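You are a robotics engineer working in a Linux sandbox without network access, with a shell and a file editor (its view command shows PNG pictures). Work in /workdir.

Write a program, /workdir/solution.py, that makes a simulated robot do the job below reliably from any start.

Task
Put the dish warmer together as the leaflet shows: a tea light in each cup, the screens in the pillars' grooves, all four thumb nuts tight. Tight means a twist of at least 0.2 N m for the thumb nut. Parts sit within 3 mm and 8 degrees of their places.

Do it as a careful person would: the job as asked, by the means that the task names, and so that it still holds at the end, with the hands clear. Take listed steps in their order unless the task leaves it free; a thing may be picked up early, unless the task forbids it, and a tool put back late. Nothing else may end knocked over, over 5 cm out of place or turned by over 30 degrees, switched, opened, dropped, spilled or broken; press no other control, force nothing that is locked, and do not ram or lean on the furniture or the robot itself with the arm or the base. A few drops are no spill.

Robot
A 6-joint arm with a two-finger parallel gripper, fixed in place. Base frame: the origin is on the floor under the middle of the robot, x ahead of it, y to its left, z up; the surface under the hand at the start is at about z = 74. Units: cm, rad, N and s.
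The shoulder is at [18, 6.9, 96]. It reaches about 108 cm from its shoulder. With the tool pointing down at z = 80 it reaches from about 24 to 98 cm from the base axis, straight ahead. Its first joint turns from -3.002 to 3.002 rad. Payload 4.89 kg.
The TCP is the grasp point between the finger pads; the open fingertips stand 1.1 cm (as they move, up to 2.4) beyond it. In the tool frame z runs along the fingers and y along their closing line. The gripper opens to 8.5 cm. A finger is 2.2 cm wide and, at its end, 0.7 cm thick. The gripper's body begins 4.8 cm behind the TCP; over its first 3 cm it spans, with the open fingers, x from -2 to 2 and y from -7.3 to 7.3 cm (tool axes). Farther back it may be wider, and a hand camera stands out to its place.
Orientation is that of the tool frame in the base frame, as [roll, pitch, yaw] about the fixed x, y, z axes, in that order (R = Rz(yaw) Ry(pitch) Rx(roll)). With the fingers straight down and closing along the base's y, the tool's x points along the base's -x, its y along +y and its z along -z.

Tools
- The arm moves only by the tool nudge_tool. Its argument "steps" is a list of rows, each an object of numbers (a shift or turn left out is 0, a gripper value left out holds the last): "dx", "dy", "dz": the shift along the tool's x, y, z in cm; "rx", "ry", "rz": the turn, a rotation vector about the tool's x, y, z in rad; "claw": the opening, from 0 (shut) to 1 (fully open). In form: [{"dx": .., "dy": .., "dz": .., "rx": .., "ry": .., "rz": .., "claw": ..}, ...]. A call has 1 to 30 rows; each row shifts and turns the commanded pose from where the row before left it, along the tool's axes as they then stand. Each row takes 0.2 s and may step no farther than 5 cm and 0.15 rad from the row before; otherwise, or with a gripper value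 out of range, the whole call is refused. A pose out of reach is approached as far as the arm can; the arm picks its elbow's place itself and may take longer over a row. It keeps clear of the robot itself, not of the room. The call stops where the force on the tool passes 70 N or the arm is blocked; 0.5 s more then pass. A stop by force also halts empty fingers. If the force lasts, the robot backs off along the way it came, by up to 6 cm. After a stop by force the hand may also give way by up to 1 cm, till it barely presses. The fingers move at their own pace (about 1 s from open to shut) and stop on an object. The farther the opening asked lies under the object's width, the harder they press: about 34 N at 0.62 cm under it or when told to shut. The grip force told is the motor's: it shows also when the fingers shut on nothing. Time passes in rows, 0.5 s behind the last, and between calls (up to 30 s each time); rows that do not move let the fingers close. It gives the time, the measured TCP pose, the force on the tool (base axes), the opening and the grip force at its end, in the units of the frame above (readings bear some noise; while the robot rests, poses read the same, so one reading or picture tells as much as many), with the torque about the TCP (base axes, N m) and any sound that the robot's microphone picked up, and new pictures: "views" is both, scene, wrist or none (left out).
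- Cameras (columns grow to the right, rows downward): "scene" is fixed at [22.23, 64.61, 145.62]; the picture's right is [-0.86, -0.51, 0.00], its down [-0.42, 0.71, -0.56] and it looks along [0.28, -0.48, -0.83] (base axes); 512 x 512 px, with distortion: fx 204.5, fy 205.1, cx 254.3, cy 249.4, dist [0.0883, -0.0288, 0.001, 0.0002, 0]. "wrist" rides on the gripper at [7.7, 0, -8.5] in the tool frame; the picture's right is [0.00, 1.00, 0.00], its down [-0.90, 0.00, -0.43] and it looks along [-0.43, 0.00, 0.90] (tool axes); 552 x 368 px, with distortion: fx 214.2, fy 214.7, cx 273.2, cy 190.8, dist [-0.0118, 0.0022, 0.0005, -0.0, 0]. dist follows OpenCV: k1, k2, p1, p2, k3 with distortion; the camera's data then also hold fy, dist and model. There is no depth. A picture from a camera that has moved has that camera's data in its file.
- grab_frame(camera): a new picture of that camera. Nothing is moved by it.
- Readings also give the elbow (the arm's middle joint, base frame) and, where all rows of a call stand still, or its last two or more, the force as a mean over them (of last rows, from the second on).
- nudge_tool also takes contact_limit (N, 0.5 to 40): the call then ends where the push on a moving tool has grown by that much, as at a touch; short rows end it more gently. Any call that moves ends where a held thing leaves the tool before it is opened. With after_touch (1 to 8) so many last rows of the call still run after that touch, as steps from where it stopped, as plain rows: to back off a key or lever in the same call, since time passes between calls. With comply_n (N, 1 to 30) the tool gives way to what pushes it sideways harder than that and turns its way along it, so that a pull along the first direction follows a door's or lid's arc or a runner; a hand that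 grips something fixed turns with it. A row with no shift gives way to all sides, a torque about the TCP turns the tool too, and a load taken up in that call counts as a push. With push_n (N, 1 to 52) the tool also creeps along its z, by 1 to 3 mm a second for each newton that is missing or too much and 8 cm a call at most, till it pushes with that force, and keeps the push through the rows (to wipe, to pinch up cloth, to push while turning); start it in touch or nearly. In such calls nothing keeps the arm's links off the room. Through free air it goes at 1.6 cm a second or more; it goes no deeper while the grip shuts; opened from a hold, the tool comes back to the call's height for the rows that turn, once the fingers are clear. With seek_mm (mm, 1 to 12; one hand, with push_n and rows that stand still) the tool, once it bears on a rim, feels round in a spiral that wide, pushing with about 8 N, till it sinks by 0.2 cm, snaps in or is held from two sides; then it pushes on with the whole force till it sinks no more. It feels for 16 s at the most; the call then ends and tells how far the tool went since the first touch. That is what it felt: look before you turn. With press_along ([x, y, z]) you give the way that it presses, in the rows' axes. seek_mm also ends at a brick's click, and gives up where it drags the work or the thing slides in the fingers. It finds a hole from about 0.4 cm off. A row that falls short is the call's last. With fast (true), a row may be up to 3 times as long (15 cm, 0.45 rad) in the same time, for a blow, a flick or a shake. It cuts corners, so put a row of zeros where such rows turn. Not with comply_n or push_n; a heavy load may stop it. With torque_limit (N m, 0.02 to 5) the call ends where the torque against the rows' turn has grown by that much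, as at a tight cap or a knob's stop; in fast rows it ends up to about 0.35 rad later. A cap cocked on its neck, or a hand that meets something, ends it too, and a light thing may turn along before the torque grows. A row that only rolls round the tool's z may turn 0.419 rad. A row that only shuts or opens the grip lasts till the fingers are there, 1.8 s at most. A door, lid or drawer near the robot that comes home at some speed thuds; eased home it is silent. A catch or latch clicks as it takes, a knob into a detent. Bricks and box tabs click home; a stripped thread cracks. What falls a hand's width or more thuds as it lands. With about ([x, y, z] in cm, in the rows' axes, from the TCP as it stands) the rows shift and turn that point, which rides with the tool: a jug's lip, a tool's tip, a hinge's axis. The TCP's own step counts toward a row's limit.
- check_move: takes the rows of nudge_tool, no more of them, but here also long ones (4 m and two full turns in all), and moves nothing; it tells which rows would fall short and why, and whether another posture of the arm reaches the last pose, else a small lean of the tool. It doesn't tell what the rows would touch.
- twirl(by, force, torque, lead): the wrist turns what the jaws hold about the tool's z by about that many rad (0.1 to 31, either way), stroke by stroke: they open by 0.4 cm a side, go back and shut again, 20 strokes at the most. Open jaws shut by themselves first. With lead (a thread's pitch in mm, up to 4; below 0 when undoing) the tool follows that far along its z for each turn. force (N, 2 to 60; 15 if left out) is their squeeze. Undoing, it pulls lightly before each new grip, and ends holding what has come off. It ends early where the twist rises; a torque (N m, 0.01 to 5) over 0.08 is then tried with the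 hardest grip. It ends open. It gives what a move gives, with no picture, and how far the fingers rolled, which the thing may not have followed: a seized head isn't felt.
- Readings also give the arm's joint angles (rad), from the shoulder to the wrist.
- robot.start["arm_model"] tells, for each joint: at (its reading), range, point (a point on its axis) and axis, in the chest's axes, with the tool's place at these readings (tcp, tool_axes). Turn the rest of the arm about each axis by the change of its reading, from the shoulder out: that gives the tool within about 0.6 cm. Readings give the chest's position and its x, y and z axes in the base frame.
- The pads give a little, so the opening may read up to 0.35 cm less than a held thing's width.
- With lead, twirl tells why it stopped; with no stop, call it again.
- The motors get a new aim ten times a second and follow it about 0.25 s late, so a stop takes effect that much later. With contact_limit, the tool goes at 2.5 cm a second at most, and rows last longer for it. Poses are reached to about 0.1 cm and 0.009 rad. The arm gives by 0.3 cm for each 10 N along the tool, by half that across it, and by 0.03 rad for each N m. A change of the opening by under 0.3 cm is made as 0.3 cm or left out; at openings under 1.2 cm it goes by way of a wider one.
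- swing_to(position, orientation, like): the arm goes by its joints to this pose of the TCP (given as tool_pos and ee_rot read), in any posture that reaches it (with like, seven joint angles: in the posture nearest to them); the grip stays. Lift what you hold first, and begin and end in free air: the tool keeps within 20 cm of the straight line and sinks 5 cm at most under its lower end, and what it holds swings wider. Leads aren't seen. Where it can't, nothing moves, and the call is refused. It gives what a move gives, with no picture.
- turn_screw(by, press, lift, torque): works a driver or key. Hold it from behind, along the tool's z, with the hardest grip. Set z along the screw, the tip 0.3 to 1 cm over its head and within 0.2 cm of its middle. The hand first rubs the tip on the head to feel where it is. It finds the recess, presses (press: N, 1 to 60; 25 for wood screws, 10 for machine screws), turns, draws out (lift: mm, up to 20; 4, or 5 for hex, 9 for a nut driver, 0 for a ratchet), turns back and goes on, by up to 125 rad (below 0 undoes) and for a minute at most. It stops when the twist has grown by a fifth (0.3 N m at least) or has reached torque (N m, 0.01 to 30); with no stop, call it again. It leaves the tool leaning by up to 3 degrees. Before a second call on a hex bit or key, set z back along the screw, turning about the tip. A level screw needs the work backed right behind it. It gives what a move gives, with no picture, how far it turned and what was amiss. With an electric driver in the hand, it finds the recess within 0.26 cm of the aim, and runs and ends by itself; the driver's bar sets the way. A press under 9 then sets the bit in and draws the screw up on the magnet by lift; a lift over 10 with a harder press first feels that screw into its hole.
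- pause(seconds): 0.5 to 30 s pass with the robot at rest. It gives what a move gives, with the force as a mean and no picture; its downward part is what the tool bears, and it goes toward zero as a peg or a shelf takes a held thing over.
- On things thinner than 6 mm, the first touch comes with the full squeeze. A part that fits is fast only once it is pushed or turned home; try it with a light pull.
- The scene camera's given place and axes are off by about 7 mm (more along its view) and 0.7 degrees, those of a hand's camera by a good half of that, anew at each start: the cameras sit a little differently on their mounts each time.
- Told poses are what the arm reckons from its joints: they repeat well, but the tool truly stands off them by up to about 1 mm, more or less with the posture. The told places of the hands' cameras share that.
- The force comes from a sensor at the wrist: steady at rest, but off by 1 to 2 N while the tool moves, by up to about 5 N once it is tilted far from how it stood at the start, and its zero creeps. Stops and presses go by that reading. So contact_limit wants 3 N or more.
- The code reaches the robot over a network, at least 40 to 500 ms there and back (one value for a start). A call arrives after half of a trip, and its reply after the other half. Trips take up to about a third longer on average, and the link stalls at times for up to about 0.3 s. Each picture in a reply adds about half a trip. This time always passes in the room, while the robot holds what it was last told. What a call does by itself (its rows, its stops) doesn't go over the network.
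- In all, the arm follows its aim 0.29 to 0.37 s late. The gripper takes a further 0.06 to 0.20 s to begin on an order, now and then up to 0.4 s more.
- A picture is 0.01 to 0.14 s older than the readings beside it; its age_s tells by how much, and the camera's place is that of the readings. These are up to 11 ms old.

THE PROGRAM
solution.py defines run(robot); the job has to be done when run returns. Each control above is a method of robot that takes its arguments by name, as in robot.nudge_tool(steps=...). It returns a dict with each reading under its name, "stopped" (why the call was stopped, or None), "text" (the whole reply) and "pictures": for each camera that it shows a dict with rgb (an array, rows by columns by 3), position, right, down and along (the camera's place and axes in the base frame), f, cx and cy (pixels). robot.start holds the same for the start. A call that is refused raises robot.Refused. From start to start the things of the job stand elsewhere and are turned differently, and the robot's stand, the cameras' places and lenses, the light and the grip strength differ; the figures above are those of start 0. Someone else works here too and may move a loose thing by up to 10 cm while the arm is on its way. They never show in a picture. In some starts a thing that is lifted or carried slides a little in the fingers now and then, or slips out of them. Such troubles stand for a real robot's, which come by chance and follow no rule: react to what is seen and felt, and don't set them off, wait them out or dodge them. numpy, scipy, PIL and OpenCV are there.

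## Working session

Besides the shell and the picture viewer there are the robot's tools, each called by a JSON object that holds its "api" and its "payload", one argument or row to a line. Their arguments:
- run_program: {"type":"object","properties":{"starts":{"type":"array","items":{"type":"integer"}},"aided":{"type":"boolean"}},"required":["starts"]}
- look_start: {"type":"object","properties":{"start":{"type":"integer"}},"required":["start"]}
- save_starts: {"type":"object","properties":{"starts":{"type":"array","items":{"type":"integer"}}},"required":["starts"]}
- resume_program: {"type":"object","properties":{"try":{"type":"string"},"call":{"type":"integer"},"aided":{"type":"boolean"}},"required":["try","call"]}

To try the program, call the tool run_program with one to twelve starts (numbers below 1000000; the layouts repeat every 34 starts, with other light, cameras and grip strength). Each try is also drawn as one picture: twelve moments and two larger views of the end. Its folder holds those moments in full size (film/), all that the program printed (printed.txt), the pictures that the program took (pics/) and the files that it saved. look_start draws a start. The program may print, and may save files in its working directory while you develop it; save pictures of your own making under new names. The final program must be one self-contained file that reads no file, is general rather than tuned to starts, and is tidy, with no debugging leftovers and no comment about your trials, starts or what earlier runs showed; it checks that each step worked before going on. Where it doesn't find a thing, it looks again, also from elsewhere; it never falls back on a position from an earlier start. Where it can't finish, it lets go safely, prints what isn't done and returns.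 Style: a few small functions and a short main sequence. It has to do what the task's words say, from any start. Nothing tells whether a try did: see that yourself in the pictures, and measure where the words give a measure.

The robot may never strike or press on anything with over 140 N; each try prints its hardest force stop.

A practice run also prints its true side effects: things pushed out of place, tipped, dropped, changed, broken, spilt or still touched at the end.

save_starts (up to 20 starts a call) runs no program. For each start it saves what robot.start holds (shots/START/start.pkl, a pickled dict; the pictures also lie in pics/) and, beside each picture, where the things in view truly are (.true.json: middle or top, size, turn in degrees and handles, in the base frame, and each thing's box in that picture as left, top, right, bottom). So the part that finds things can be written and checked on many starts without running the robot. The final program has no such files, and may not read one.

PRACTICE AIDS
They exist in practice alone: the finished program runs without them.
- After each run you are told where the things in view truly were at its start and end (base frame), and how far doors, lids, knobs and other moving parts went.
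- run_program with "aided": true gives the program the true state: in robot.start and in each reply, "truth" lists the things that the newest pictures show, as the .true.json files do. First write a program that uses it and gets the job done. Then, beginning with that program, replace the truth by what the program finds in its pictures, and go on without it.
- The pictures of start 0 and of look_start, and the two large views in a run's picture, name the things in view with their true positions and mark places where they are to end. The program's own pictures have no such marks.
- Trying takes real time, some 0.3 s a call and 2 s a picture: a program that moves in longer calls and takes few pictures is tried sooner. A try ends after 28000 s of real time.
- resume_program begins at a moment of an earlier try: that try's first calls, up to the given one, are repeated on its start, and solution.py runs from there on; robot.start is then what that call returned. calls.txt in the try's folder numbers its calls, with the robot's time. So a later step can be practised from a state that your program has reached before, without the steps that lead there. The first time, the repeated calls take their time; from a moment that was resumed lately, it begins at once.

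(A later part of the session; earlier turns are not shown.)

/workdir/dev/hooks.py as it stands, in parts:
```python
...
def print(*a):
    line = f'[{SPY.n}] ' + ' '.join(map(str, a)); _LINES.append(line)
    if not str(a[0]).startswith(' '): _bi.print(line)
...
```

{"api": "run_program", "payload": {
  "starts": [97,98,99,100,101,102,103,104,105,106]
}}

```text
start 97: the program ran to its end; ended at 1395 s after 349 calls; force stops 0; side effects: none; picture: runs/058_start97/film.png
truly, at the start (base frame, cm): warmer base middle [68.6, -33.2, 78.5], turned -135.0 degrees; candle cup middle [61.6, -69.7, 74.7], turned 20.0 degrees; tea light middle [37.1, -49.9, 74.9], turned 156.0 degrees; candle cup middle [66.4, -54.6, 74.7], turned 177.0 degrees; tea light middle [43.9, -36.6, 74.9], turned -155.0 degrees; candle cup middle [54.6, -55.2, 74.7], turned -117.0 degrees; tea light middle [46.0, -44.3, 74.9], turned -145.0 degrees; grooved pillar middle [86.5, -38.1, 77.1], turned -50.0 degrees; grooved pillar middle [73.9, -45.5, 77.1], turned -69.0 degrees; grooved pillar middle [37.1, -68.0, 77.1], turned 118.0 degrees; grooved pillar middle [36.1, -33.8, 77.1], turned 75.0 degrees; wind screen middle [87.0, -17.6, 76.9], turned -45.0 degrees; wind screen middle [83.4, -21.2, 76.9], turned -45.0 degrees; top grate middle [110.1, -17.5, 75.1], turned -58.0 degrees; thumb nut middle [56.1, -44.6, 74.7], turned -105.0 degrees; thumb nut middle [43.6, -52.0, 74.7], turned -59.0 degrees
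truly, at the end (base frame, cm): warmer base middle [68.6, -33.2, 78.5], turned -135.0 degrees; tea light middle [68.5, -33.1, 76.6], turned -162.0 degrees; candle cup middle [68.6, -33.2, 75.9], turned -139.0 degrees; tea light middle [63.9, -38.0, 76.6], turned 128.0 degrees; candle cup middle [63.8, -38.0, 75.9], turned 123.0 degrees; grooved pillar middle [56.8, -37.2, 78.3], turned 46.0 degrees; wind screen middle [64.7, -29.4, 77.5], turned 44.0 degrees; top grate middle [68.6, -33.3, 82.5], turned -135.0 degrees; thumb nut middle [64.4, -45.2, 82.6], turned 87.0 degrees; thumb nut middle [56.6, -37.5, 82.6], turned 110.0 degrees; leaflet middle [91.6, -55.2, 87.3], turned -133.0 degrees
Trouble: the fingers shut to 3.5 cm on the tea light.
The dish warmer is put together.

start 98: the program ran to its end; ended at 1960 s after 346 calls; force stops 0; side effects: none; picture: runs/058_start98/film.png
truly, at the start (base frame, cm): warmer base middle [76.5, -18.4, 78.5], turned -141.0 degrees; candle cup middle [49.5, -48.3, 74.7], turned -16.0 degrees; tea light middle [38.4, -42.5, 74.9], turned -45.0 degrees; candle cup middle [65.2, -4.6, 74.7], turned -13.0 degrees; tea light middle [57.4, -28.4, 74.9], turned -159.0 degrees; candle cup middle [40.2, -32.4, 74.7], turned 75.0 degrees; tea light middle [54.2, -6.7, 74.9], turned 140.0 degrees; grooved pillar middle [74.3, -39.6, 77.1], turned 17.0 degrees; grooved pillar middle [62.6, -44.4, 77.1], turned 41.0 degrees; grooved pillar middle [82.7, -29.8, 77.1], turned 83.0 degrees; grooved pillar middle [62.5, -34.7, 77.1], turned -180.0 degrees; wind screen middle [94.0, -3.5, 76.9], turned -45.0 degrees; wind screen middle [90.5, -7.1, 76.9], turned -45.0 degrees; top grate middle [108.8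, 13.0, 75.1], turned -105.0 degrees; thumb nut middle [54.8, -40.3, 74.7], turned 47.0 degrees; thumb nut middle [57.9, -51.1, 74.7], turned -64.0 degrees
truly, at the end (base frame, cm): warmer base middle [76.5, -18.4, 78.5], turned -141.0 degrees; tea light middle [76.4, -18.3, 76.6], turned 25.0 degrees; candle cup middle [76.5, -18.4, 75.9], turned 26.0 degrees; candle cup middle [71.3, -22.7, 75.9], turned -52.0 degrees; tea light middle [71.2, -22.7, 76.6], turned 29.0 degrees; grooved pillar middle [64.4, -21.2, 78.3], turned 39.0 degrees; grooved pillar middle [71.3, -29.6, 78.3], turned 40.0 degrees; grooved pillar middle [81.7, -7.1, 78.3], turned -140.0 degrees; wind screen middle [73.0, -14.2, 77.5], turned 39.0 degrees; wind screen middle [80.0, -22.6, 77.5], turned 39.0 degrees; top grate middle [76.6, -18.4, 82.5], turned -141.0 degrees; thumb nut middle [88.9, -15.4, 82.6], turned 94.0 degrees; thumb nut middle [64.1, -21.3, 82.6], turned 172.0 degrees; thumb nut middle [71.0, -29.9, 82.6], turned -153.0 degrees; thumb nut middle [82.0, -6.8, 82.6], turned -109.0 degrees; leaflet middle [94.0, -39.1, 87.3], turned -137.0 degrees
The dish warmer is put together.

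start 99: the program ran to its end; ended at 2759 s after 755 calls; force stops 0; side effects: dw nut3 on the floor; picture: runs/058_start99/film.png
truly, at the start (base frame, cm): warmer base middle [49.8, 27.2, 78.5], turned -1.0 degrees; candle cup middle [73.5, -3.9, 74.7], turned 63.0 degrees; tea light middle [71.0, 16.6, 74.9], turned 49.0 degrees; candle cup middle [45.3, 13.0, 74.7], turned -123.0 degrees; tea light middle [63.7, 11.4, 74.9], turned -109.0 degrees; candle cup middle [66.4, 4.8, 74.7], turned 95.0 degrees; tea light middle [68.3, -15.6, 74.9], turned 83.0 degrees; grooved pillar middle [78.4, 13.8, 77.1], turned -47.0 degrees; grooved pillar middle [68.7, 32.7, 77.1], turned 80.0 degrees; grooved pillar middle [73.9, 28.6, 77.1], turned 96.0 degrees; grooved pillar middle [57.7, -4.9, 77.1], turned 59.0 degrees; wind screen middle [64.0, 49.0, 76.9], turned 0.0 degrees; wind screen middle [64.0, 44.0, 76.9], turned 0.0 degrees; top grate middle [70.3, 69.0, 75.1], turned -161.0 degrees; thumb nut middle [38.0, 13.8, 74.7], turned 10.0 degrees; thumb nut middle [39.5, -4.9, 74.7], turned 120.0 degrees
truly, at the end (base frame, cm): warmer base middle [49.8, 27.2, 78.5], turned -1.0 degrees; candle cup middle [43.0, 27.3, 75.9], turned -148.0 degrees; tea light middle [43.1, 27.4, 76.6], turned -174.0 degrees; candle cup middle [56.6, 27.1, 75.9], turned -170.0 degrees; tea light middle [56.5, 27.1, 76.6], turned -155.0 degrees; candle cup middle [49.9, 27.2, 75.9], turned 123.0 degrees; tea light middle [49.9, 27.2, 76.6], turned 80.0 degrees; grooved pillar middle [61.1, 32.5, 78.3], turned 178.0 degrees; grooved pillar middle [38.9, 33.0, 78.3], turned 0.0 degrees; grooved pillar middle [60.9, 21.5, 78.3], turned 179.0 degrees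; grooved pillar middle [38.6, 22.0, 78.3], turned -1.0 degrees; wind screen middle [49.7, 21.8, 77.5], turned -1.0 degrees; wind screen middle [50.0, 32.8, 77.5], turned -1.0 degrees; top grate middle [49.9, 27.2, 82.5], turned 179.0 degrees; thumb nut middle [61.2, 21.5, 82.6], turned -6.0 degrees; thumb nut middle [38.5, 33.0, 82.6], turned -85.0 degrees
Trouble: the thumb nut does not screw down tight.
Trouble: no thumb nut was found.
Trouble: no thumb nut was found.
Trouble: no thumb nut was found.
Trouble: no thumb nut was found.
Trouble: no thumb nut was found.
Trouble: no thumb nut was found.
Trouble: no thumb nut was found.
Trouble: no thumb nut was found.
Trouble: no thumb nut was found.
Trouble: no thumb nut was found.
Not in place: 1 x thumb nut

start 100: the program ran to its end; ended at 2137 s after 475 calls; force stops 0; side effects: none; picture: runs/058_start100/film.png
truly, at the start (base frame, cm): warmer base middle [61.3, -32.9, 78.5], turned -134.0 degrees; candle cup middle [48.2, -25.4, 74.7], turned -116.0 degrees; tea light middle [48.2, -60.4, 74.9], turned -50.0 degrees; candle cup middle [47.9, -51.5, 74.7], turned 47.0 degrees; tea light middle [55.1, -67.0, 74.9], turned 170.0 degrees; candle cup middle [40.7, -65.0, 74.7], turned 68.0 degrees; tea light middle [25.0, -63.0, 74.9], turned -152.0 degrees; grooved pillar middle [36.3, -49.5, 77.1], turned 140.0 degrees; grooved pillar middle [53.7, -56.3, 77.1], turned -4.0 degrees; grooved pillar middle [17.0, -35.6, 77.1], turned 17.0 degrees; grooved pillar middle [60.0, -54.9, 77.1], turned 107.0 degrees; wind screen middle [79.9, -17.7, 76.9], turned -45.0 degrees; wind screen middle [76.4, -21.2, 76.9], turned -45.0 degrees; top grate middle [96.0, -7.3, 75.1], turned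 148.0 degrees; thumb nut middle [26.8, -49.9, 74.7], turned 136.0 degrees; thumb nut middle [40.9, -23.4, 74.7], turned 3.0 degrees
truly, at the end (base frame, cm): warmer base middle [61.3, -32.9, 78.5], turned -134.0 degrees; candle cup middle [56.5, -37.8, 75.9], turned 109.0 degrees; tea light middle [61.2, -32.7, 76.6], turned 0.0 degrees; candle cup middle [61.3, -32.8, 75.9], turned 123.0 degrees; tea light middle [56.6, -37.7, 76.6], turned 147.0 degrees; grooved pillar middle [57.5, -44.7, 78.3], turned 46.0 degrees; grooved pillar middle [73.0, -28.8, 78.3], turned -135.0 degrees; grooved pillar middle [65.1, -21.1, 78.3], turned -136.0 degrees; grooved pillar middle [49.6, -36.9, 78.3], turned 46.0 degrees; wind screen middle [57.3, -29.0, 77.5], turned 46.0 degrees; wind screen middle [65.3, -36.7, 77.5], turned 46.0 degrees; top grate middle [61.3, -32.9, 82.5], turned 45.0 degrees; thumb nut middle [49.3, -37.3, 82.6], turned -32.0 degrees; thumb nut middle [65.4, -20.8, 82.6], turned 44.0 degrees; thumb nut middle [57.2, -44.9, 82.6], turned -100.0 degrees; thumb nut middle [73.3, -28.4, 82.6], turned 174.0 degrees
Trouble: stopped in row 3: the held thing left the tool; the commanded pose is now the measured one.
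Trouble: stopped in row 1: the held thing left the tool; the commanded pose is now the measured one.
Trouble: the pillar sticks 7.2 cm over its seat.
The dish warmer is put together.

start 101: the program ran to its end; ended at 1591 s after 395 calls; force stops 0; side effects: none; picture: runs/058_start101/film.png
truly, at the start (base frame, cm): warmer base middle [72.0, -22.9, 78.5], turned -130.0 degrees; candle cup middle [61.8, -5.6, 74.7], turned -117.0 degrees; tea light middle [46.8, -18.4, 74.9], turned -142.0 degrees; candle cup middle [66.3, -57.0, 74.7], turned -116.0 degrees; tea light middle [49.8, -25.5, 74.9], turned -18.0 degrees; candle cup middle [56.7, -46.7, 74.7], turned -166.0 degrees; tea light middle [57.9, -35.2, 74.9], turned -41.0 degrees; grooved pillar middle [59.8, -60.7, 77.1], turned 90.0 degrees; grooved pillar middle [46.6, -46.2, 77.1], turned -144.0 degrees; grooved pillar middle [77.2, -42.0, 77.1], turned -73.0 degrees; grooved pillar middle [68.4, -45.3, 77.1], turned -94.0 degrees; wind screen middle [90.5, -7.0, 76.9], turned -45.0 degrees; wind screen middle [87.0, -10.6, 76.9], turned -45.0 degrees; top grate middle [110.5, 1.9, 75.1], turned 6.0 degrees; thumb nut middle [51.2, -53.5, 74.7], turned 50.0 degrees; thumb nut middle [32.3, -25.9, 74.7], turned -67.0 degrees
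truly, at the end (base frame, cm): warmer base middle [72.0, -22.9, 78.5], turned -130.0 degrees; candle cup middle [67.7, -28.1, 75.9], turned 83.0 degrees; tea light middle [67.6, -28.1, 76.6], turned 129.0 degrees; candle cup middle [76.3, -17.7, 75.9], turned 39.0 degrees; tea light middle [71.9, -22.9, 76.6], turned 18.0 degrees; candle cup middle [72.0, -22.9, 75.9], turned -86.0 degrees; tea light middle [76.3, -17.7, 76.6], turned 83.0 degrees; grooved pillar middle [60.7, -27.9, 78.3], turned 49.0 degrees; grooved pillar middle [75.0, -10.9, 78.3], turned -130.0 degrees; grooved pillar middle [69.1, -34.9, 78.3], turned 50.0 degrees; grooved pillar middle [83.3, -17.9, 78.3], turned -130.0 degrees; wind screen middle [67.9, -19.4, 77.5], turned 50.0 degrees; wind screen middle [76.2, -26.4, 77.5], turned 50.0 degrees; top grate middle [72.0, -22.9, 82.5], turned -130.0 degrees; thumb nut middle [60.4, -28.2, 82.6], turned -132.0 degrees; thumb nut middle [68.8, -35.3, 82.6], turned -49.0 degrees
Trouble: the fingers shut to 0.0 cm on the grate.
Trouble: the grate is not where it was seen.
The dish warmer is put together.

start 102: the program ran to its end; ended at 1773 s after 413 calls; force stops 0; side effects: none; picture: runs/058_start102/film.png
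truly, at the start (base frame, cm): warmer base middle [62.7, 16.0, 78.5], turned -92.0 degrees; candle cup middle [65.0, -24.1, 74.7], turned 19.0 degrees; tea light middle [42.8, 9.6, 74.9], turned -47.0 degrees; candle cup middle [37.7, -1.5, 74.7], turned -35.0 degrees; tea light middle [72.9, -7.0, 74.9], turned 76.0 degrees; candle cup middle [63.1, -8.7, 74.7], turned -75.0 degrees; tea light middle [74.7, 14.2, 74.9], turned -11.0 degrees; grooved pillar middle [75.4, 27.7, 77.1], turned -52.0 degrees; grooved pillar middle [44.2, -11.9, 77.1], turned -35.0 degrees; grooved pillar middle [46.8, -20.2, 77.1], turned -70.0 degrees; grooved pillar middle [54.1, -7.9, 77.1], turned 73.0 degrees; wind screen middle [64.0, 44.0, 76.9], turned 0.0 degrees; wind screen middle [64.0, 39.0, 76.9], turned 0.0 degrees; top grate middle [49.9, 60.4, 75.1], turned 9.0 degrees; thumb nut middle [48.8, 16.8, 74.7], turned 85.0 degrees; thumb nut middle [75.8, 3.6, 74.7], turned 165.0 degrees
truly, at the end (base frame, cm): warmer base middle [62.7, 16.0, 78.5], turned -92.0 degrees; candle cup middle [62.6, 15.9, 75.9], turned 107.0 degrees; tea light middle [62.4, 9.2, 76.6], turned -138.0 degrees; tea light middle [62.6, 16.0, 76.6], turned 103.0 degrees; candle cup middle [62.4, 9.1, 75.9], turned 172.0 degrees; grooved pillar middle [67.7, 4.6, 78.3], turned 89.0 degrees; grooved pillar middle [57.7, 27.3, 78.3], turned -88.0 degrees; grooved pillar middle [68.6, 26.8, 78.3], turned -91.0 degrees; grooved pillar middle [56.7, 5.1, 78.3], turned 88.0 degrees; wind screen middle [57.2, 16.2, 77.5], turned 87.0 degrees; wind screen middle [68.2, 15.6, 77.5], turned 87.0 degrees; top grate middle [62.7, 15.9, 82.5], turned -92.0 degrees; thumb nut middle [57.6, 27.7, 82.6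], turned 141.0 degrees; thumb nut middle [67.7, 4.2, 82.6], turned 154.0 degrees; thumb nut middle [56.7, 4.7, 82.6], turned 99.0 degrees; thumb nut middle [68.6, 27.2, 82.6], turned -150.0 degrees
Trouble: the fingers shut to 3.5 cm on the tea light.
Trouble: stopped in row 2: the held thing left the tool; the commanded pose is now the measured one.
Trouble: stopped in row 2: the held thing left the tool; the commanded pose is now the measured one.
Trouble: stopped in row 2: the held thing left the tool; the commanded pose is now the measured one.
The dish warmer is put together.

start 103: the program ran to its end; ended at 1422 s after 342 calls; force stops 0; side effects: none; picture: runs/058_start103/film.png
truly, at the start (base frame, cm): warmer base middle [65.2, -27.0, 78.5], turned -134.0 degrees; candle cup middle [48.1, -41.5, 74.7], turned 10.0 degrees; tea light middle [61.6, -48.0, 74.9], turned 3.0 degrees; candle cup middle [71.7, -42.0, 74.7], turned 22.0 degrees; tea light middle [42.3, -57.2, 74.9], turned 70.0 degrees; candle cup middle [27.9, -40.4, 74.7], turned 51.0 degrees; tea light middle [41.4, -45.3, 74.9], turned 127.0 degrees; grooved pillar middle [49.3, -12.8, 77.1], turned 128.0 degrees; grooved pillar middle [77.7, -36.9, 77.1], turned 108.0 degrees; grooved pillar middle [60.9, -56.6, 77.1], turned -58.0 degrees; grooved pillar middle [22.6, -30.2, 77.1], turned 145.0 degrees; wind screen middle [83.4, -14.1, 76.9], turned -45.0 degrees; wind screen middle [79.9, -17.7, 76.9], turned -45.0 degrees; top grate middle [99.2, -11.5, 75.1], turned 139.0 degrees; thumb nut middle [56.2, -44.6, 74.7], turned 167.0 degrees; thumb nut middle [43.4, -66.2, 74.7], turned -142.0 degrees
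truly, at the end (base frame, cm): warmer base middle [65.2, -27.0, 78.5], turned -134.0 degrees; candle cup middle [65.2, -27.0, 75.9], turned 85.0 degrees; tea light middle [65.1, -26.9, 76.6], turned 130.0 degrees; candle cup middle [60.5, -31.9, 75.9], turned -53.0 degrees; tea light middle [60.4, -32.0, 76.6], turned 55.0 degrees; grooved pillar middle [69.0, -15.3, 78.3], turned -134.0 degrees; grooved pillar middle [53.5, -31.2, 78.3], turned 45.0 degrees; grooved pillar middle [77.0, -23.0, 78.3], turned -132.0 degrees; grooved pillar middle [61.4, -38.8, 78.3], turned 45.0 degrees; wind screen middle [61.3, -23.2, 77.5], turned 46.0 degrees; wind screen middle [69.3, -30.9, 77.5], turned 45.0 degrees; top grate middle [65.2, -27.1, 82.5], turned 46.0 degrees; thumb nut middle [77.1, -22.7, 82.6], turned 129.0 degrees; thumb nut middle [53.2, -31.4, 82.6], turned 113.0 degrees; thumb nut middle [61.0, -39.1, 82.6], turned -159.0 degrees; thumb nut middle [69.3, -15.0, 82.6], turned -55.0 degrees
The dish warmer is put together.

start 104: the program ran to its end; ended at 1605 s after 459 calls; force stops 0; side effects: none; picture: runs/058_start104/film.png
truly, at the start (base frame, cm): warmer base middle [75.7, -26.1, 78.5], turned -135.0 degrees; candle cup middle [77.1, -5.5, 74.7], turned -156.0 degrees; tea light middle [73.1, -73.5, 74.9], turned -158.0 degrees; candle cup middle [40.3, -31.6, 74.7], turned -129.0 degrees; tea light middle [74.0, -44.3, 74.9], turned 95.0 degrees; candle cup middle [69.8, -59.1, 74.7], turned -116.0 degrees; tea light middle [55.1, -34.4, 74.9], turned 23.0 degrees; grooved pillar middle [49.1, -62.8, 77.1], turned -22.0 degrees; grooved pillar middle [62.9, -45.5, 77.1], turned -25.0 degrees; grooved pillar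 middle [34.9, -38.3, 77.1], turned -36.0 degrees; grooved pillar middle [62.2, -57.9, 77.1], turned -48.0 degrees; wind screen middle [94.0, -10.6, 76.9], turned -45.0 degrees; wind screen middle [90.5, -14.1, 76.9], turned -45.0 degrees; top grate middle [105.5, 2.5, 75.1], turned 153.0 degrees; thumb nut middle [56.8, -52.7, 74.7], turned -34.0 degrees; thumb nut middle [47.1, -50.5, 74.7], turned 18.0 degrees
truly, at the end (base frame, cm): warmer base middle [75.7, -26.1, 78.5], turned -135.0 degrees; candle cup middle [75.6, -26.1, 75.9], turned -126.0 degrees; tea light middle [80.6, -21.2, 76.6], turned -162.0 degrees; candle cup middle [70.9, -30.9, 75.9], turned 96.0 degrees; tea light middle [75.6, -26.0, 76.6], turned 108.0 degrees; tea light middle [70.8, -31.0, 76.6], turned -70.0 degrees; grooved pillar middle [64.0, -30.1, 78.3], turned 42.0 degrees; grooved pillar middle [71.7, -37.8, 78.3], turned 45.0 degrees; wind screen middle [71.8, -22.2, 77.5], turned 46.0 degrees; top grate middle [75.7, -26.2, 82.5], turned 45.0 degrees; thumb nut middle [71.4, -38.1, 82.6], turned -55.0 degrees; thumb nut middle [63.6, -30.4, 82.6], turned 104.0 degrees; leaflet middle [98.8, -44.4, 87.3], turned -138.0 degrees
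Trouble: stopped in row 1: the held thing left the tool; the commanded pose is now the measured one.
Trouble: stopped in row 1: the held thing left the tool; the commanded pose is now the measured one.
Trouble: stopped in row 2: the held thing left the tool; the commanded pose is now the measured one.
The dish warmer is put together.

start 105: the program ran to its end; ended at 1777 s after 510 calls; force stops 0; side effects: none; picture: runs/058_start105/film.png
truly, at the start (base frame, cm): warmer base middle [73.7, -30.2, 78.5], turned 40.0 degrees; candle cup middle [47.8, -68.5, 74.7], turned -19.0 degrees; tea light middle [52.2, -30.3, 74.9], turned -126.0 degrees; candle cup middle [32.1, -59.3, 74.7], turned -48.0 degrees; tea light middle [63.0, -48.9, 74.9], turned 46.0 degrees; candle cup middle [39.6, -41.3, 74.7], turned 62.0 degrees; tea light middle [64.1, -62.8, 74.9], turned 33.0 degrees; grooved pillar middle [89.3, -32.6, 77.1], turned -12.0 degrees; grooved pillar middle [45.5, -58.1, 77.1], turned 94.0 degrees; grooved pillar middle [36.7, -33.5, 77.1], turned -157.0 degrees; grooved pillar middle [83.0, -44.5, 77.1], turned 104.0 degrees; wind screen middle [94.0, -17.7, 76.9], turned -45.0 degrees; wind screen middle [90.5, -21.2, 76.9], turned -45.0 degrees; top grate middle [111.3, -1.5, 75.1], turned 127.0 degrees; thumb nut middle [61.5, -55.6, 74.7], turned -39.0 degrees; thumb nut middle [66.7, -71.1, 74.7], turned 101.0 degrees
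truly, at the end (base frame, cm): warmer base middle [73.7, -30.2, 78.5], turned 40.0 degrees; tea light middle [68.5, -34.4, 76.6], turned 139.0 degrees; candle cup middle [73.6, -30.2, 75.9], turned 52.0 degrees; tea light middle [73.5, -30.2, 76.6], turned 82.0 degrees; candle cup middle [68.5, -34.5, 75.9], turned -48.0 degrees; tea light middle [78.9, -25.8, 76.6], turned 176.0 degrees; grooved pillar middle [68.7, -41.5, 78.3], turned 40.0 degrees; grooved pillar middle [61.7, -33.1, 78.3], turned 39.0 degrees; wind screen middle [70.3, -26.0, 77.5], turned 40.0 degrees; top grate middle [73.8, -30.2, 82.5], turned 40.0 degrees; thumb nut middle [86.1, -27.0, 82.6], turned -27.0 degrees; thumb nut middle [68.4, -41.8, 82.6], turned 83.0 degrees; thumb nut middle [61.4, -33.3, 82.6], turned 20.0 degrees; thumb nut middle [79.0, -18.6, 82.6], turned -150.0 degrees; leaflet middle [95.7, -57.5, 87.3], turned -137.0 degrees
The dish warmer is put together.

start 106: the program ran to its end; ended at 1597 s after 387 calls; force stops 0; side effects: none; picture: runs/058_start106/film.png
truly, at the start (base frame, cm): warmer base middle [79.0, -34.9, 78.5], turned 48.0 degrees; candle cup middle [67.1, -53.3, 74.7], turned 18.0 degrees; tea light middle [85.7, -47.6, 74.9], turned -139.0 degrees; candle cup middle [47.2, -29.0, 74.7], turned -20.0 degrees; tea light middle [57.1, -67.0, 74.9], turned -157.0 degrees; candle cup middle [72.3, -65.4, 74.7], turned -77.0 degrees; tea light middle [55.2, -49.2, 74.9], turned -120.0 degrees; grooved pillar middle [53.9, -39.9, 77.1], turned -170.0 degrees; grooved pillar middle [63.1, -23.5, 77.1], turned -146.0 degrees; grooved pillar middle [61.4, -58.9, 77.1], turned -125.0 degrees; grooved pillar middle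 [51.0, -53.1, 77.1], turned 9.0 degrees; wind screen middle [94.1, -17.6, 76.9], turned -45.0 degrees; wind screen middle [90.5, -21.2, 76.9], turned -45.0 degrees; top grate middle [111.6, -6.3, 75.1], turned -160.0 degrees; thumb nut middle [52.7, -63.2, 74.7], turned -155.0 degrees; thumb nut middle [51.0, -35.4, 74.7], turned -123.0 degrees
truly, at the end (base frame, cm): warmer base middle [78.0, -34.4, 78.5], turned 48.0 degrees; candle cup middle [77.9, -34.3, 75.9], turned 109.0 degrees; candle cup middle [73.5, -39.4, 75.9], turned -138.0 degrees; tea light middle [78.0, -34.3, 76.6], turned -124.0 degrees; tea light middle [73.4, -39.4, 76.6], turned -160.0 degrees; grooved pillar middle [89.5, -29.8, 78.3], turned -132.0 degrees; grooved pillar middle [81.4, -22.4, 78.3], turned -133.0 degrees; grooved pillar middle [74.6, -46.3, 78.3], turned 48.0 degrees; grooved pillar middle [66.4, -38.9, 78.3], turned 49.0 degrees; wind screen middle [73.9, -30.6, 77.5], turned 48.0 degrees; wind screen middle [82.1, -38.0, 77.5], turned 48.0 degrees; top grate middle [78.1, -34.4, 82.5], turned -132.0 degrees; thumb nut middle [66.2, -39.2, 82.6], turned 52.0 degrees; thumb nut middle [74.3, -46.6, 82.6], turned 113.0 degrees; leaflet middle [100.1, -53.4, 87.3], turned -135.0 degrees
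The dish warmer is put together.
```

```bash
cd /workdir; ls runs/058_start97 runs/058_start97/film; python - <<'E'
from PIL import Image
print(Image.open('runs/058_start97/film.png').size)
E
cat dev/mont.py dev/pv.py dev/q.py | head -60; for s in 97 98 99 100 101 102 103 104 105 106; do echo $s $(grep -c "torque asked" runs/058_start$s/calls.txt) $(grep -c twirl runs/058_start$s/calls.txt); done; grep -n twirl runs/058_start99/calls.txt | cut -c1-250
```

```text
runs/058_start97:
calls.txt
film
film.png
pics
printed.txt
solution.py

runs/058_start97/film:
00_0s.png
01_46s.png
02_91s.png
03_134s.png
04_191s.png
05_267s.png
06_336s.png
07_473s.png
08_743s.png
09_994s.png
10_1197s.png
11_1395s.png
(1280, 1000)
import sys,pickle,cv2,numpy as np
# mont.py out cols scale files...
out,cols,sc=sys.argv[1],int(sys.argv[2]),float(sys.argv[3])
ims=[]
for f in sys.argv[4:]:
    if f.endswith('.pkl'):
        o=pickle.load(open(f,'rb'))
        o=o[1] if isinstance(o,tuple) else o
        im=(list(o['pictures'].values())[0]['rgb'] if 'pictures' in o else o['rgb'])[:,:,::-1].copy()
    else: im=cv2.imread(f)
    im=cv2.resize(im,None,fx=sc,fy=sc,interpolation=cv2.INTER_CUBIC if sc>1 else cv2.INTER_AREA)
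    cv2.putText(im,f.split('/')[-1][:-4],(5,18),0,0.6,(0,0,255),2); ims.append(im)
h=max(i.shape[0] for i in ims); w=max(i.shape[1] for i in ims)
ims=[cv2.copyMakeBorder(i,0,h-i.shape[0],0,w-i.shape[1],0) for i in ims]
while len(ims)%cols: ims.append(np.zeros_like(ims[0]))
cv2.imwrite(out,np.vstack([np.hstack(ims[r:r+cols]) for r in range(0,len(ims),cols)]),[1,93])
exec(open('/workdir/dev/dv.py').read())
import json,os
def pics(run):
    d=sorted(glob.glob(f'/workdir/runs/{run}*'))[0]
    return {int(os.path.basename(f)[:3] if os.path.basename(f)[3]=='_' else os.path.basename(f)[:4]):f for f in sorted(glob.glob(d+'/pics/*_wrist.json'))}
_ON=pose((7.7,0,-8.5)); _ON[:3,:3]=Rotation.from_matrix(np.c_[[0,1,0],[-0.9026,0,-0.4305],[-0.4305,0,0.9026]]).as_matrix()
def pview(f,opening=8.5,mount=np.eye(4)):
    j=json.load(open(f)); j['rgb']=cv2.imread(f[:-5]+'.png')[:,:,::-1].copy()
    c=pose(j['position']); c[:3,:3]=Rotation.from_matrix(np.c_[j['right'],j['down'],j['along']]).as_matrix()
    return View(j,c@inverse(_ON),opening,mount)
class R: start=dict(tool_pos=[40,-20,100],ee_rot=[3.14,0,3.14],gripper_width=8.5)
def calib(P,ns,base):
    views=[pview(P[n]) for n in ns]; b=Thing(BASE,base)
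    sweep(b,views[0],level_shifts(b,views[0],2.5),(0,-0.04,0.04))
    for reaches in ((10,8,6,4,3),(3,2,1.5,1.5)): fit(b,views,b.pose,(1,1,0,0,0,0.05),(),(0.5,0.5,0.5,0.01,0.01,0.01),reaches)
    return inverse(views[0].told)@views[0].camera,b
def seat_on(b,kind,seat):
    t=Thing(kind,b.pose@seat); t.seat=seat; b.riders.append(t); return t
exec(open('/workdir/dev/pv.py').read())
P=pics(sys.argv[1]); lo,hi=int(sys.argv[2]),int(sys.argv[3])
for n,f in P.items():
    if lo<=n<=hi:
        v=pview(f); y,l=yaw_and_lean(v.tool); print(n,v.tool[:3,3].round(1),round(y,2),round(float(np.linalg.norm(l)),2),end=' | ')
97 0 12
98 0 20
99 0 12
100 0 19
101 0 14
102 0 12
103 0 13
104 0 12
105 0 15
106 0 12
288:288 679.6 s twirl
289:289 743.2 s twirl
290:290 789.7 s twirl
325:325 866.9 s twirl
356:356 1006.1 s twirl
357:357 1069.9 s twirl
358:358 1136.0 s twirl
359:359 1163.5 s twirl
391:391 1304.7 s twirl
392:392 1368.6 s twirl
393:393 1442.2 s twirl
394:394 1454.6 s twirl
```

View /workdir/runs/058_start99/film.png

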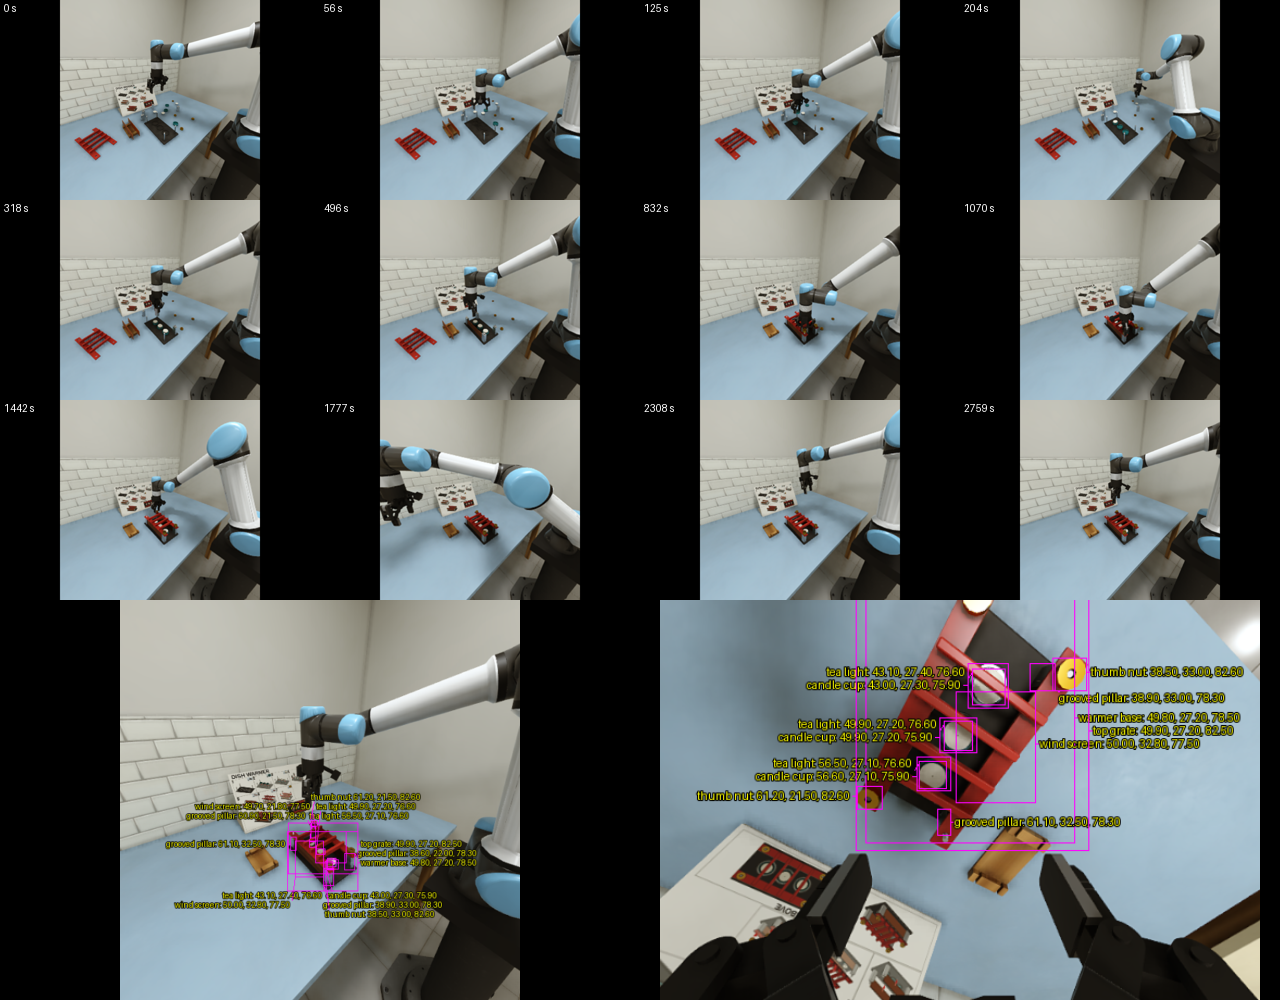

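```bash
cd /workdir && sed -n 291,335p runs/058_start99/calls.txt | tr '\n' ';' | cut -c1-1800; echo; ls runs/058_start99/pics | grep wrist.png | awk -F_ '$1>=291 && $1<=332' | tr '\n' ' '; python dev/q.py 058_start99 291 335; python dev/mont.py dev/out/a.jpg 3 1.0 $(ls runs/058_start99/pics/*_wrist.png | awk -F/ '{n=substr($4,1,3)+0; if (n>=296 && n<=330) print}' | head -12); cat runs/058_start99/printed.txt | head -5
```

```text
291 791.1 s nudge_tool;292 793.0 s nudge_tool;293 797.7 s nudge_tool;294 801.3 s nudge_tool;295 802.7 s nudge_tool;296 804.4 s nudge_tool;297 805.6 s nudge_tool;298 809.1 s nudge_tool;299 810.6 s nudge_tool;300 811.9 s nudge_tool;301 813.1 s nudge_tool;302 819.4 s nudge_tool;303 821.3 s nudge_tool;304 822.4 s nudge_tool;305 823.4 s nudge_tool;306 824.6 s nudge_tool;307 825.6 s nudge_tool;308 826.5 s nudge_tool;309 827.8 s nudge_tool;310 828.7 s nudge_tool;311 829.7 s nudge_tool;312 831.0 s nudge_tool;313 831.9 s nudge_tool;314 832.9 s nudge_tool;315 834.1 s nudge_tool;316 835.1 s nudge_tool;317 836.0 s nudge_tool;318 837.3 s nudge_tool;319 838.3 s nudge_tool;320 839.2 s nudge_tool;321 840.5 s nudge_tool;322 841.4 s nudge_tool;323 842.4 s nudge_tool;324 843.7 s nudge_tool;325 866.9 s twirl;326 868.5 s nudge_tool;327 870.4 s nudge_tool;328 871.8 s nudge_tool;329 874.2 s nudge_tool;330 878.9 s nudge_tool;331 881.6 s nudge_tool;332 884.8 s nudge_tool;333 886.3 s nudge_tool;334 890.0 s nudge_tool;335 891.5 s nudge_tool;

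291_wrist.png 292_wrist.png 293_wrist.png 294_wrist.png 296_wrist.png 300_wrist.png 303_wrist.png 304_wrist.png 307_wrist.png 310_wrist.png 311_wrist.png 319_wrist.png 320_wrist.png 322_wrist.png 325_wrist.png 328_wrist.png 329_wrist.png 291 [40.9 23.7 90. ] 0.6 0.0 | 292 [40.8 35.2 89.9] 0.79 0.0 | 293 [63.7 22.7 89.9] 0.37 0.0 | 294 [63.6 34.  90. ] 0.53 0.0 | 296 [65.2 61.9 84.4] 1.9 0.0 | 300 [65.5 61.7 77.5] 1.9 0.0 | 303 [59.4 55.2 84.4] 1.9 0.0 | 304 [64.  62.5 84. ] 1.9 0.0 | 307 [64.  62.6 77. ] 1.9 0.0 | 310 [49.7 30.3 91.9] 1.55 0.0 | 311 [49.7 27.3 88.6] 1.55 0.0 | 319 [49.8 27.3 91.4] 1.55 0.01 | 320 [51.7 27.7 97.2] 0.25 0.0 | 322 [53.6  4.  83.8] -0.26 0.01 | 325 [53.5  4.  76.9] -0.26 0.01 | 328 [47.5 25.1 91.9] -2.37 0.0 | 329 [38.2 22.  88.4] -2.37 0.0 | Trouble: the thumb nut does not screw down tight.
Trouble: no thumb nut was found.
Trouble: no thumb nut was found.
Trouble: no thumb nut was found.
Trouble: no thumb nut was found.
```

View /workdir/dev/out/a.jpg

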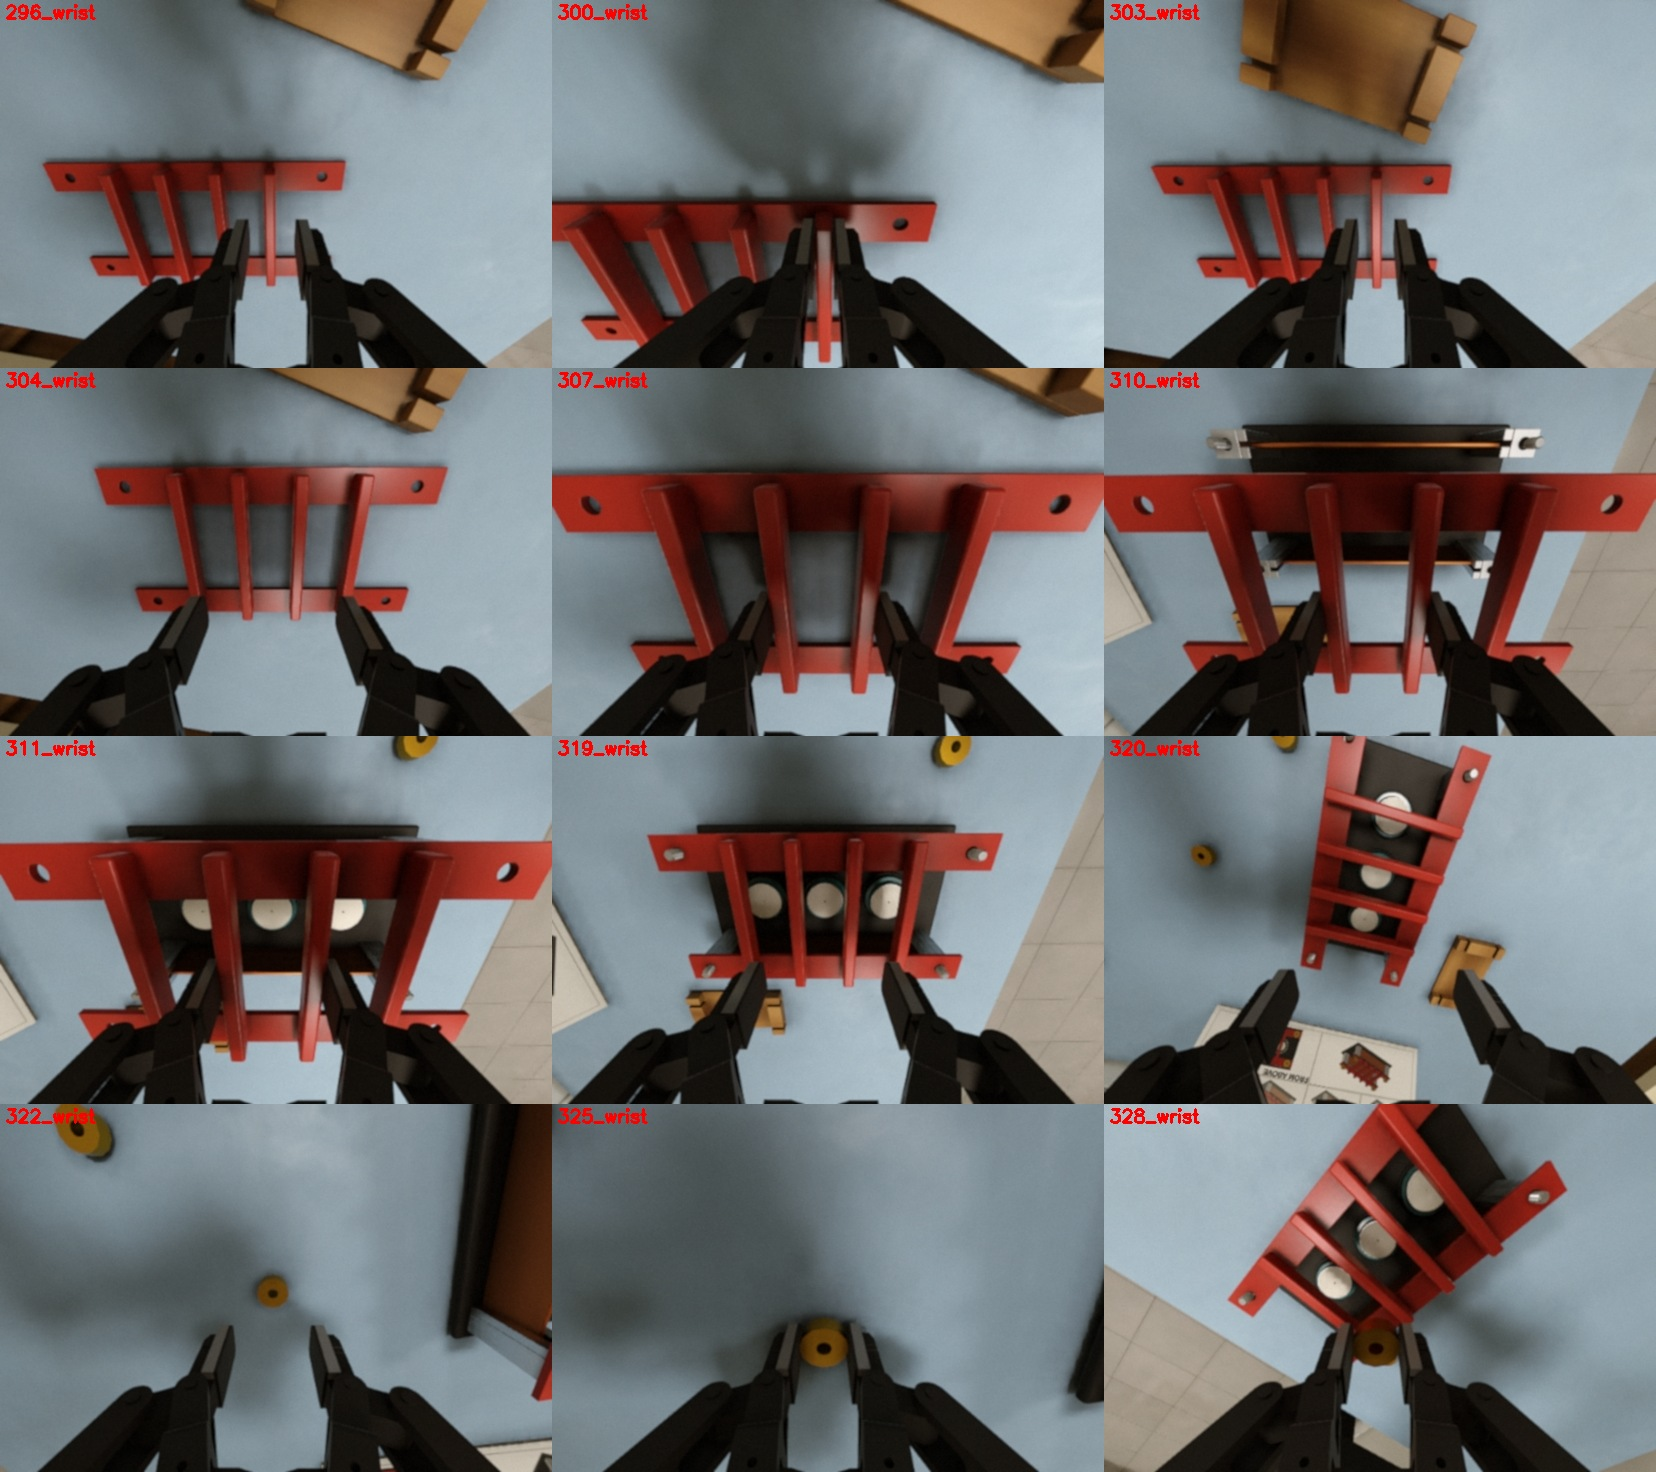

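```bash
cd /workdir && python dev/q.py 058_start99 330 400; python dev/mont.py dev/out/a.jpg 3 1.0 $(ls runs/058_start99/pics/*_wrist.png | awk -F/ '{n=substr($4,1,3)+0; if (n>=340 && n<=400) print}' | head -12)
```

```text
341 [38.3 22.1 91.9] 0.21 0.02 | 342 [37.4 20.1 91.7] -1.99 0.0 | 344 [ 76.6 -17.6  83.8] -1.31 0.01 | 345 [ 76.5 -17.6  83.8] -1.05 0.0 | 348 [ 76.5 -17.6  76.8] -1.05 0.0 | 351 [47.7 29.4 91.7] 2.33 0.0 | 352 [38.4 32.9 88.4] 2.33 0.0 | 377 [38.4 32.9 92.3] 0.93 0.01 | 378 [40.3 35.3 94. ] 0.93 0.0 | 379 [ 52.3  28.8 101. ] 0.55 0.0 | 380 [36.5 33.6 92.1] 2.75 0.0 | 382 [37.8 34.8 92.1] 1.86 0.0 | 383 [52.3 28.8 98. ] 0.56 0.0 | 384 [52.3 28.8 98. ] 0.56 0.0 | 385 [48.3 29.8 98. ] 2.05 0.0 | 386 [48.4 29.8 98. ] 2.05 0.0 | 388 [40.8 -6.4 83.6] -0.78 0.26 | 391 [39.6 -5.1 76.8] -0.78 0.26 | 392 [46.9 -8.3 82.8] -1.57 0.26 | 395 [ 46.9 -10.1  83.6] -1.57 0.26 | 396 [46.9 -8.  83.9] -1.31 0.0 | 399 [46.9 -8.  76.9] -1.31 0.0 | 
```

View /workdir/dev/out/a.jpg

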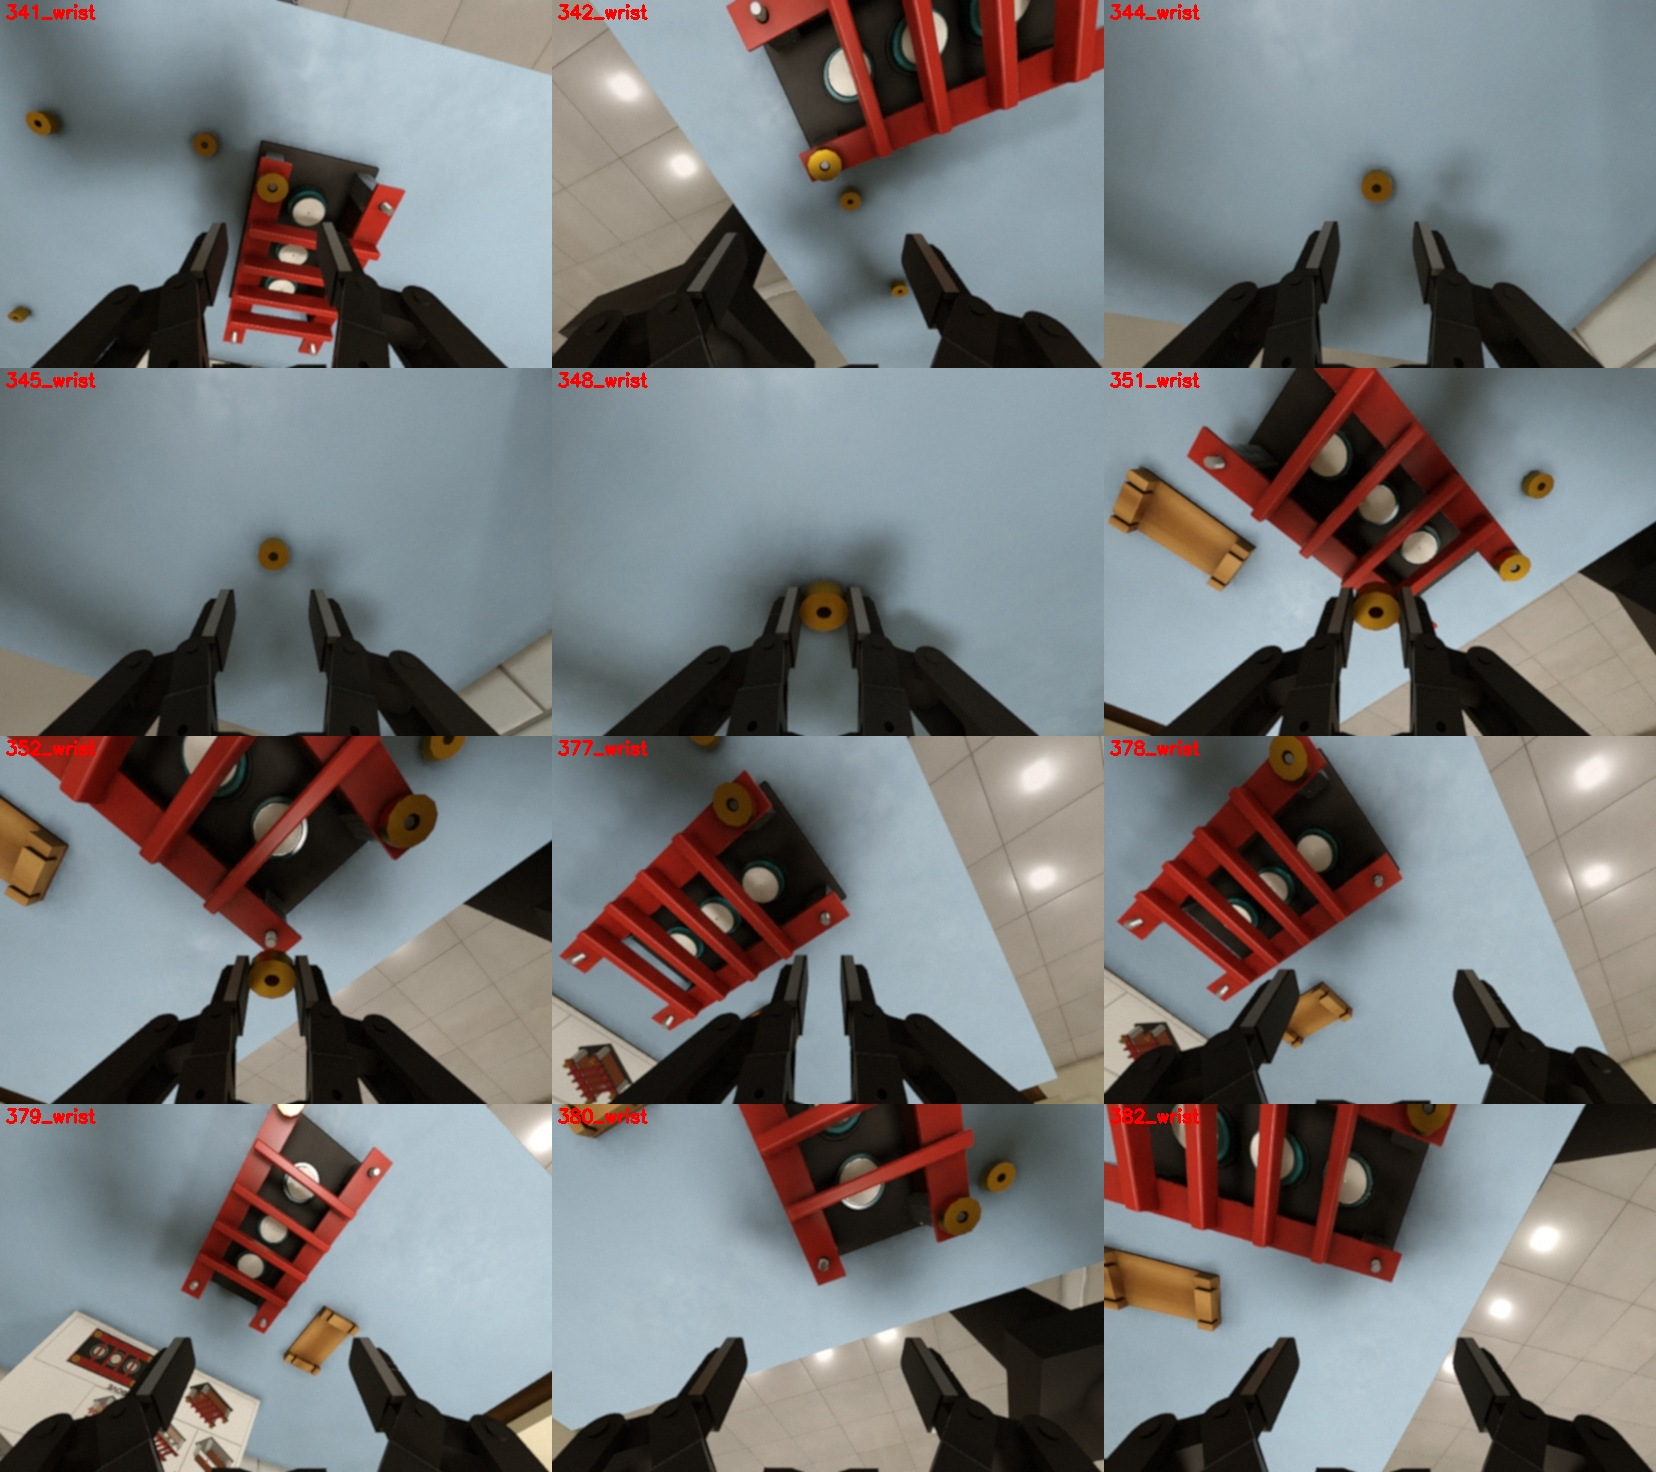

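```bash
cd /workdir && python - <<'E'
import cv2,glob,numpy as np
ims=[]
for s in (97,98,100,101,102,103,104,105,106):
    f=sorted(glob.glob(f'runs/058_start{s}/pics/*_wrist.png'))[-1]; a=cv2.imread(f)
    b=cv2.imread(sorted(glob.glob(f'runs/058_start{s}/film/*'))[-1]); 
    fs=cv2.imread(f'runs/058_start{s}/film.png')
    cv2.putText(a,str(s),(5,20),0,0.7,(0,0,255),2); ims.append(a)
cv2.imwrite('dev/out/a.jpg',np.vstack([np.hstack(ims[i:i+3]) for i in (0,3,6)]),[1,92])
ims=[]
for s in (97,98,100,101,102,103,104,105,106):
    b=cv2.imread(sorted(glob.glob(f'runs/058_start{s}/film/*'))[-1]); hsv=cv2.cvtColor(b,cv2.COLOR_BGR2HSV)
    m=((hsv[...,0]<5)|(hsv[...,0]>175))&(hsv[...,1]>150)&(hsv[...,2]>70); y,x=np.median(np.argwhere(m),axis=0).astype(int)
    c=cv2.resize(cv2.getRectSubPix(b,(138,92),(float(x),float(y))),None,fx=4,fy=4,interpolation=cv2.INTER_CUBIC); cv2.putText(c,str(s),(5,20),0,0.7,(0,0,255),2); ims.append(c)
cv2.imwrite('dev/out/b.jpg',np.vstack([np.hstack(ims[i:i+3]) for i in (0,3,6)]),[1,92])
E
```

```text
(no output)
```

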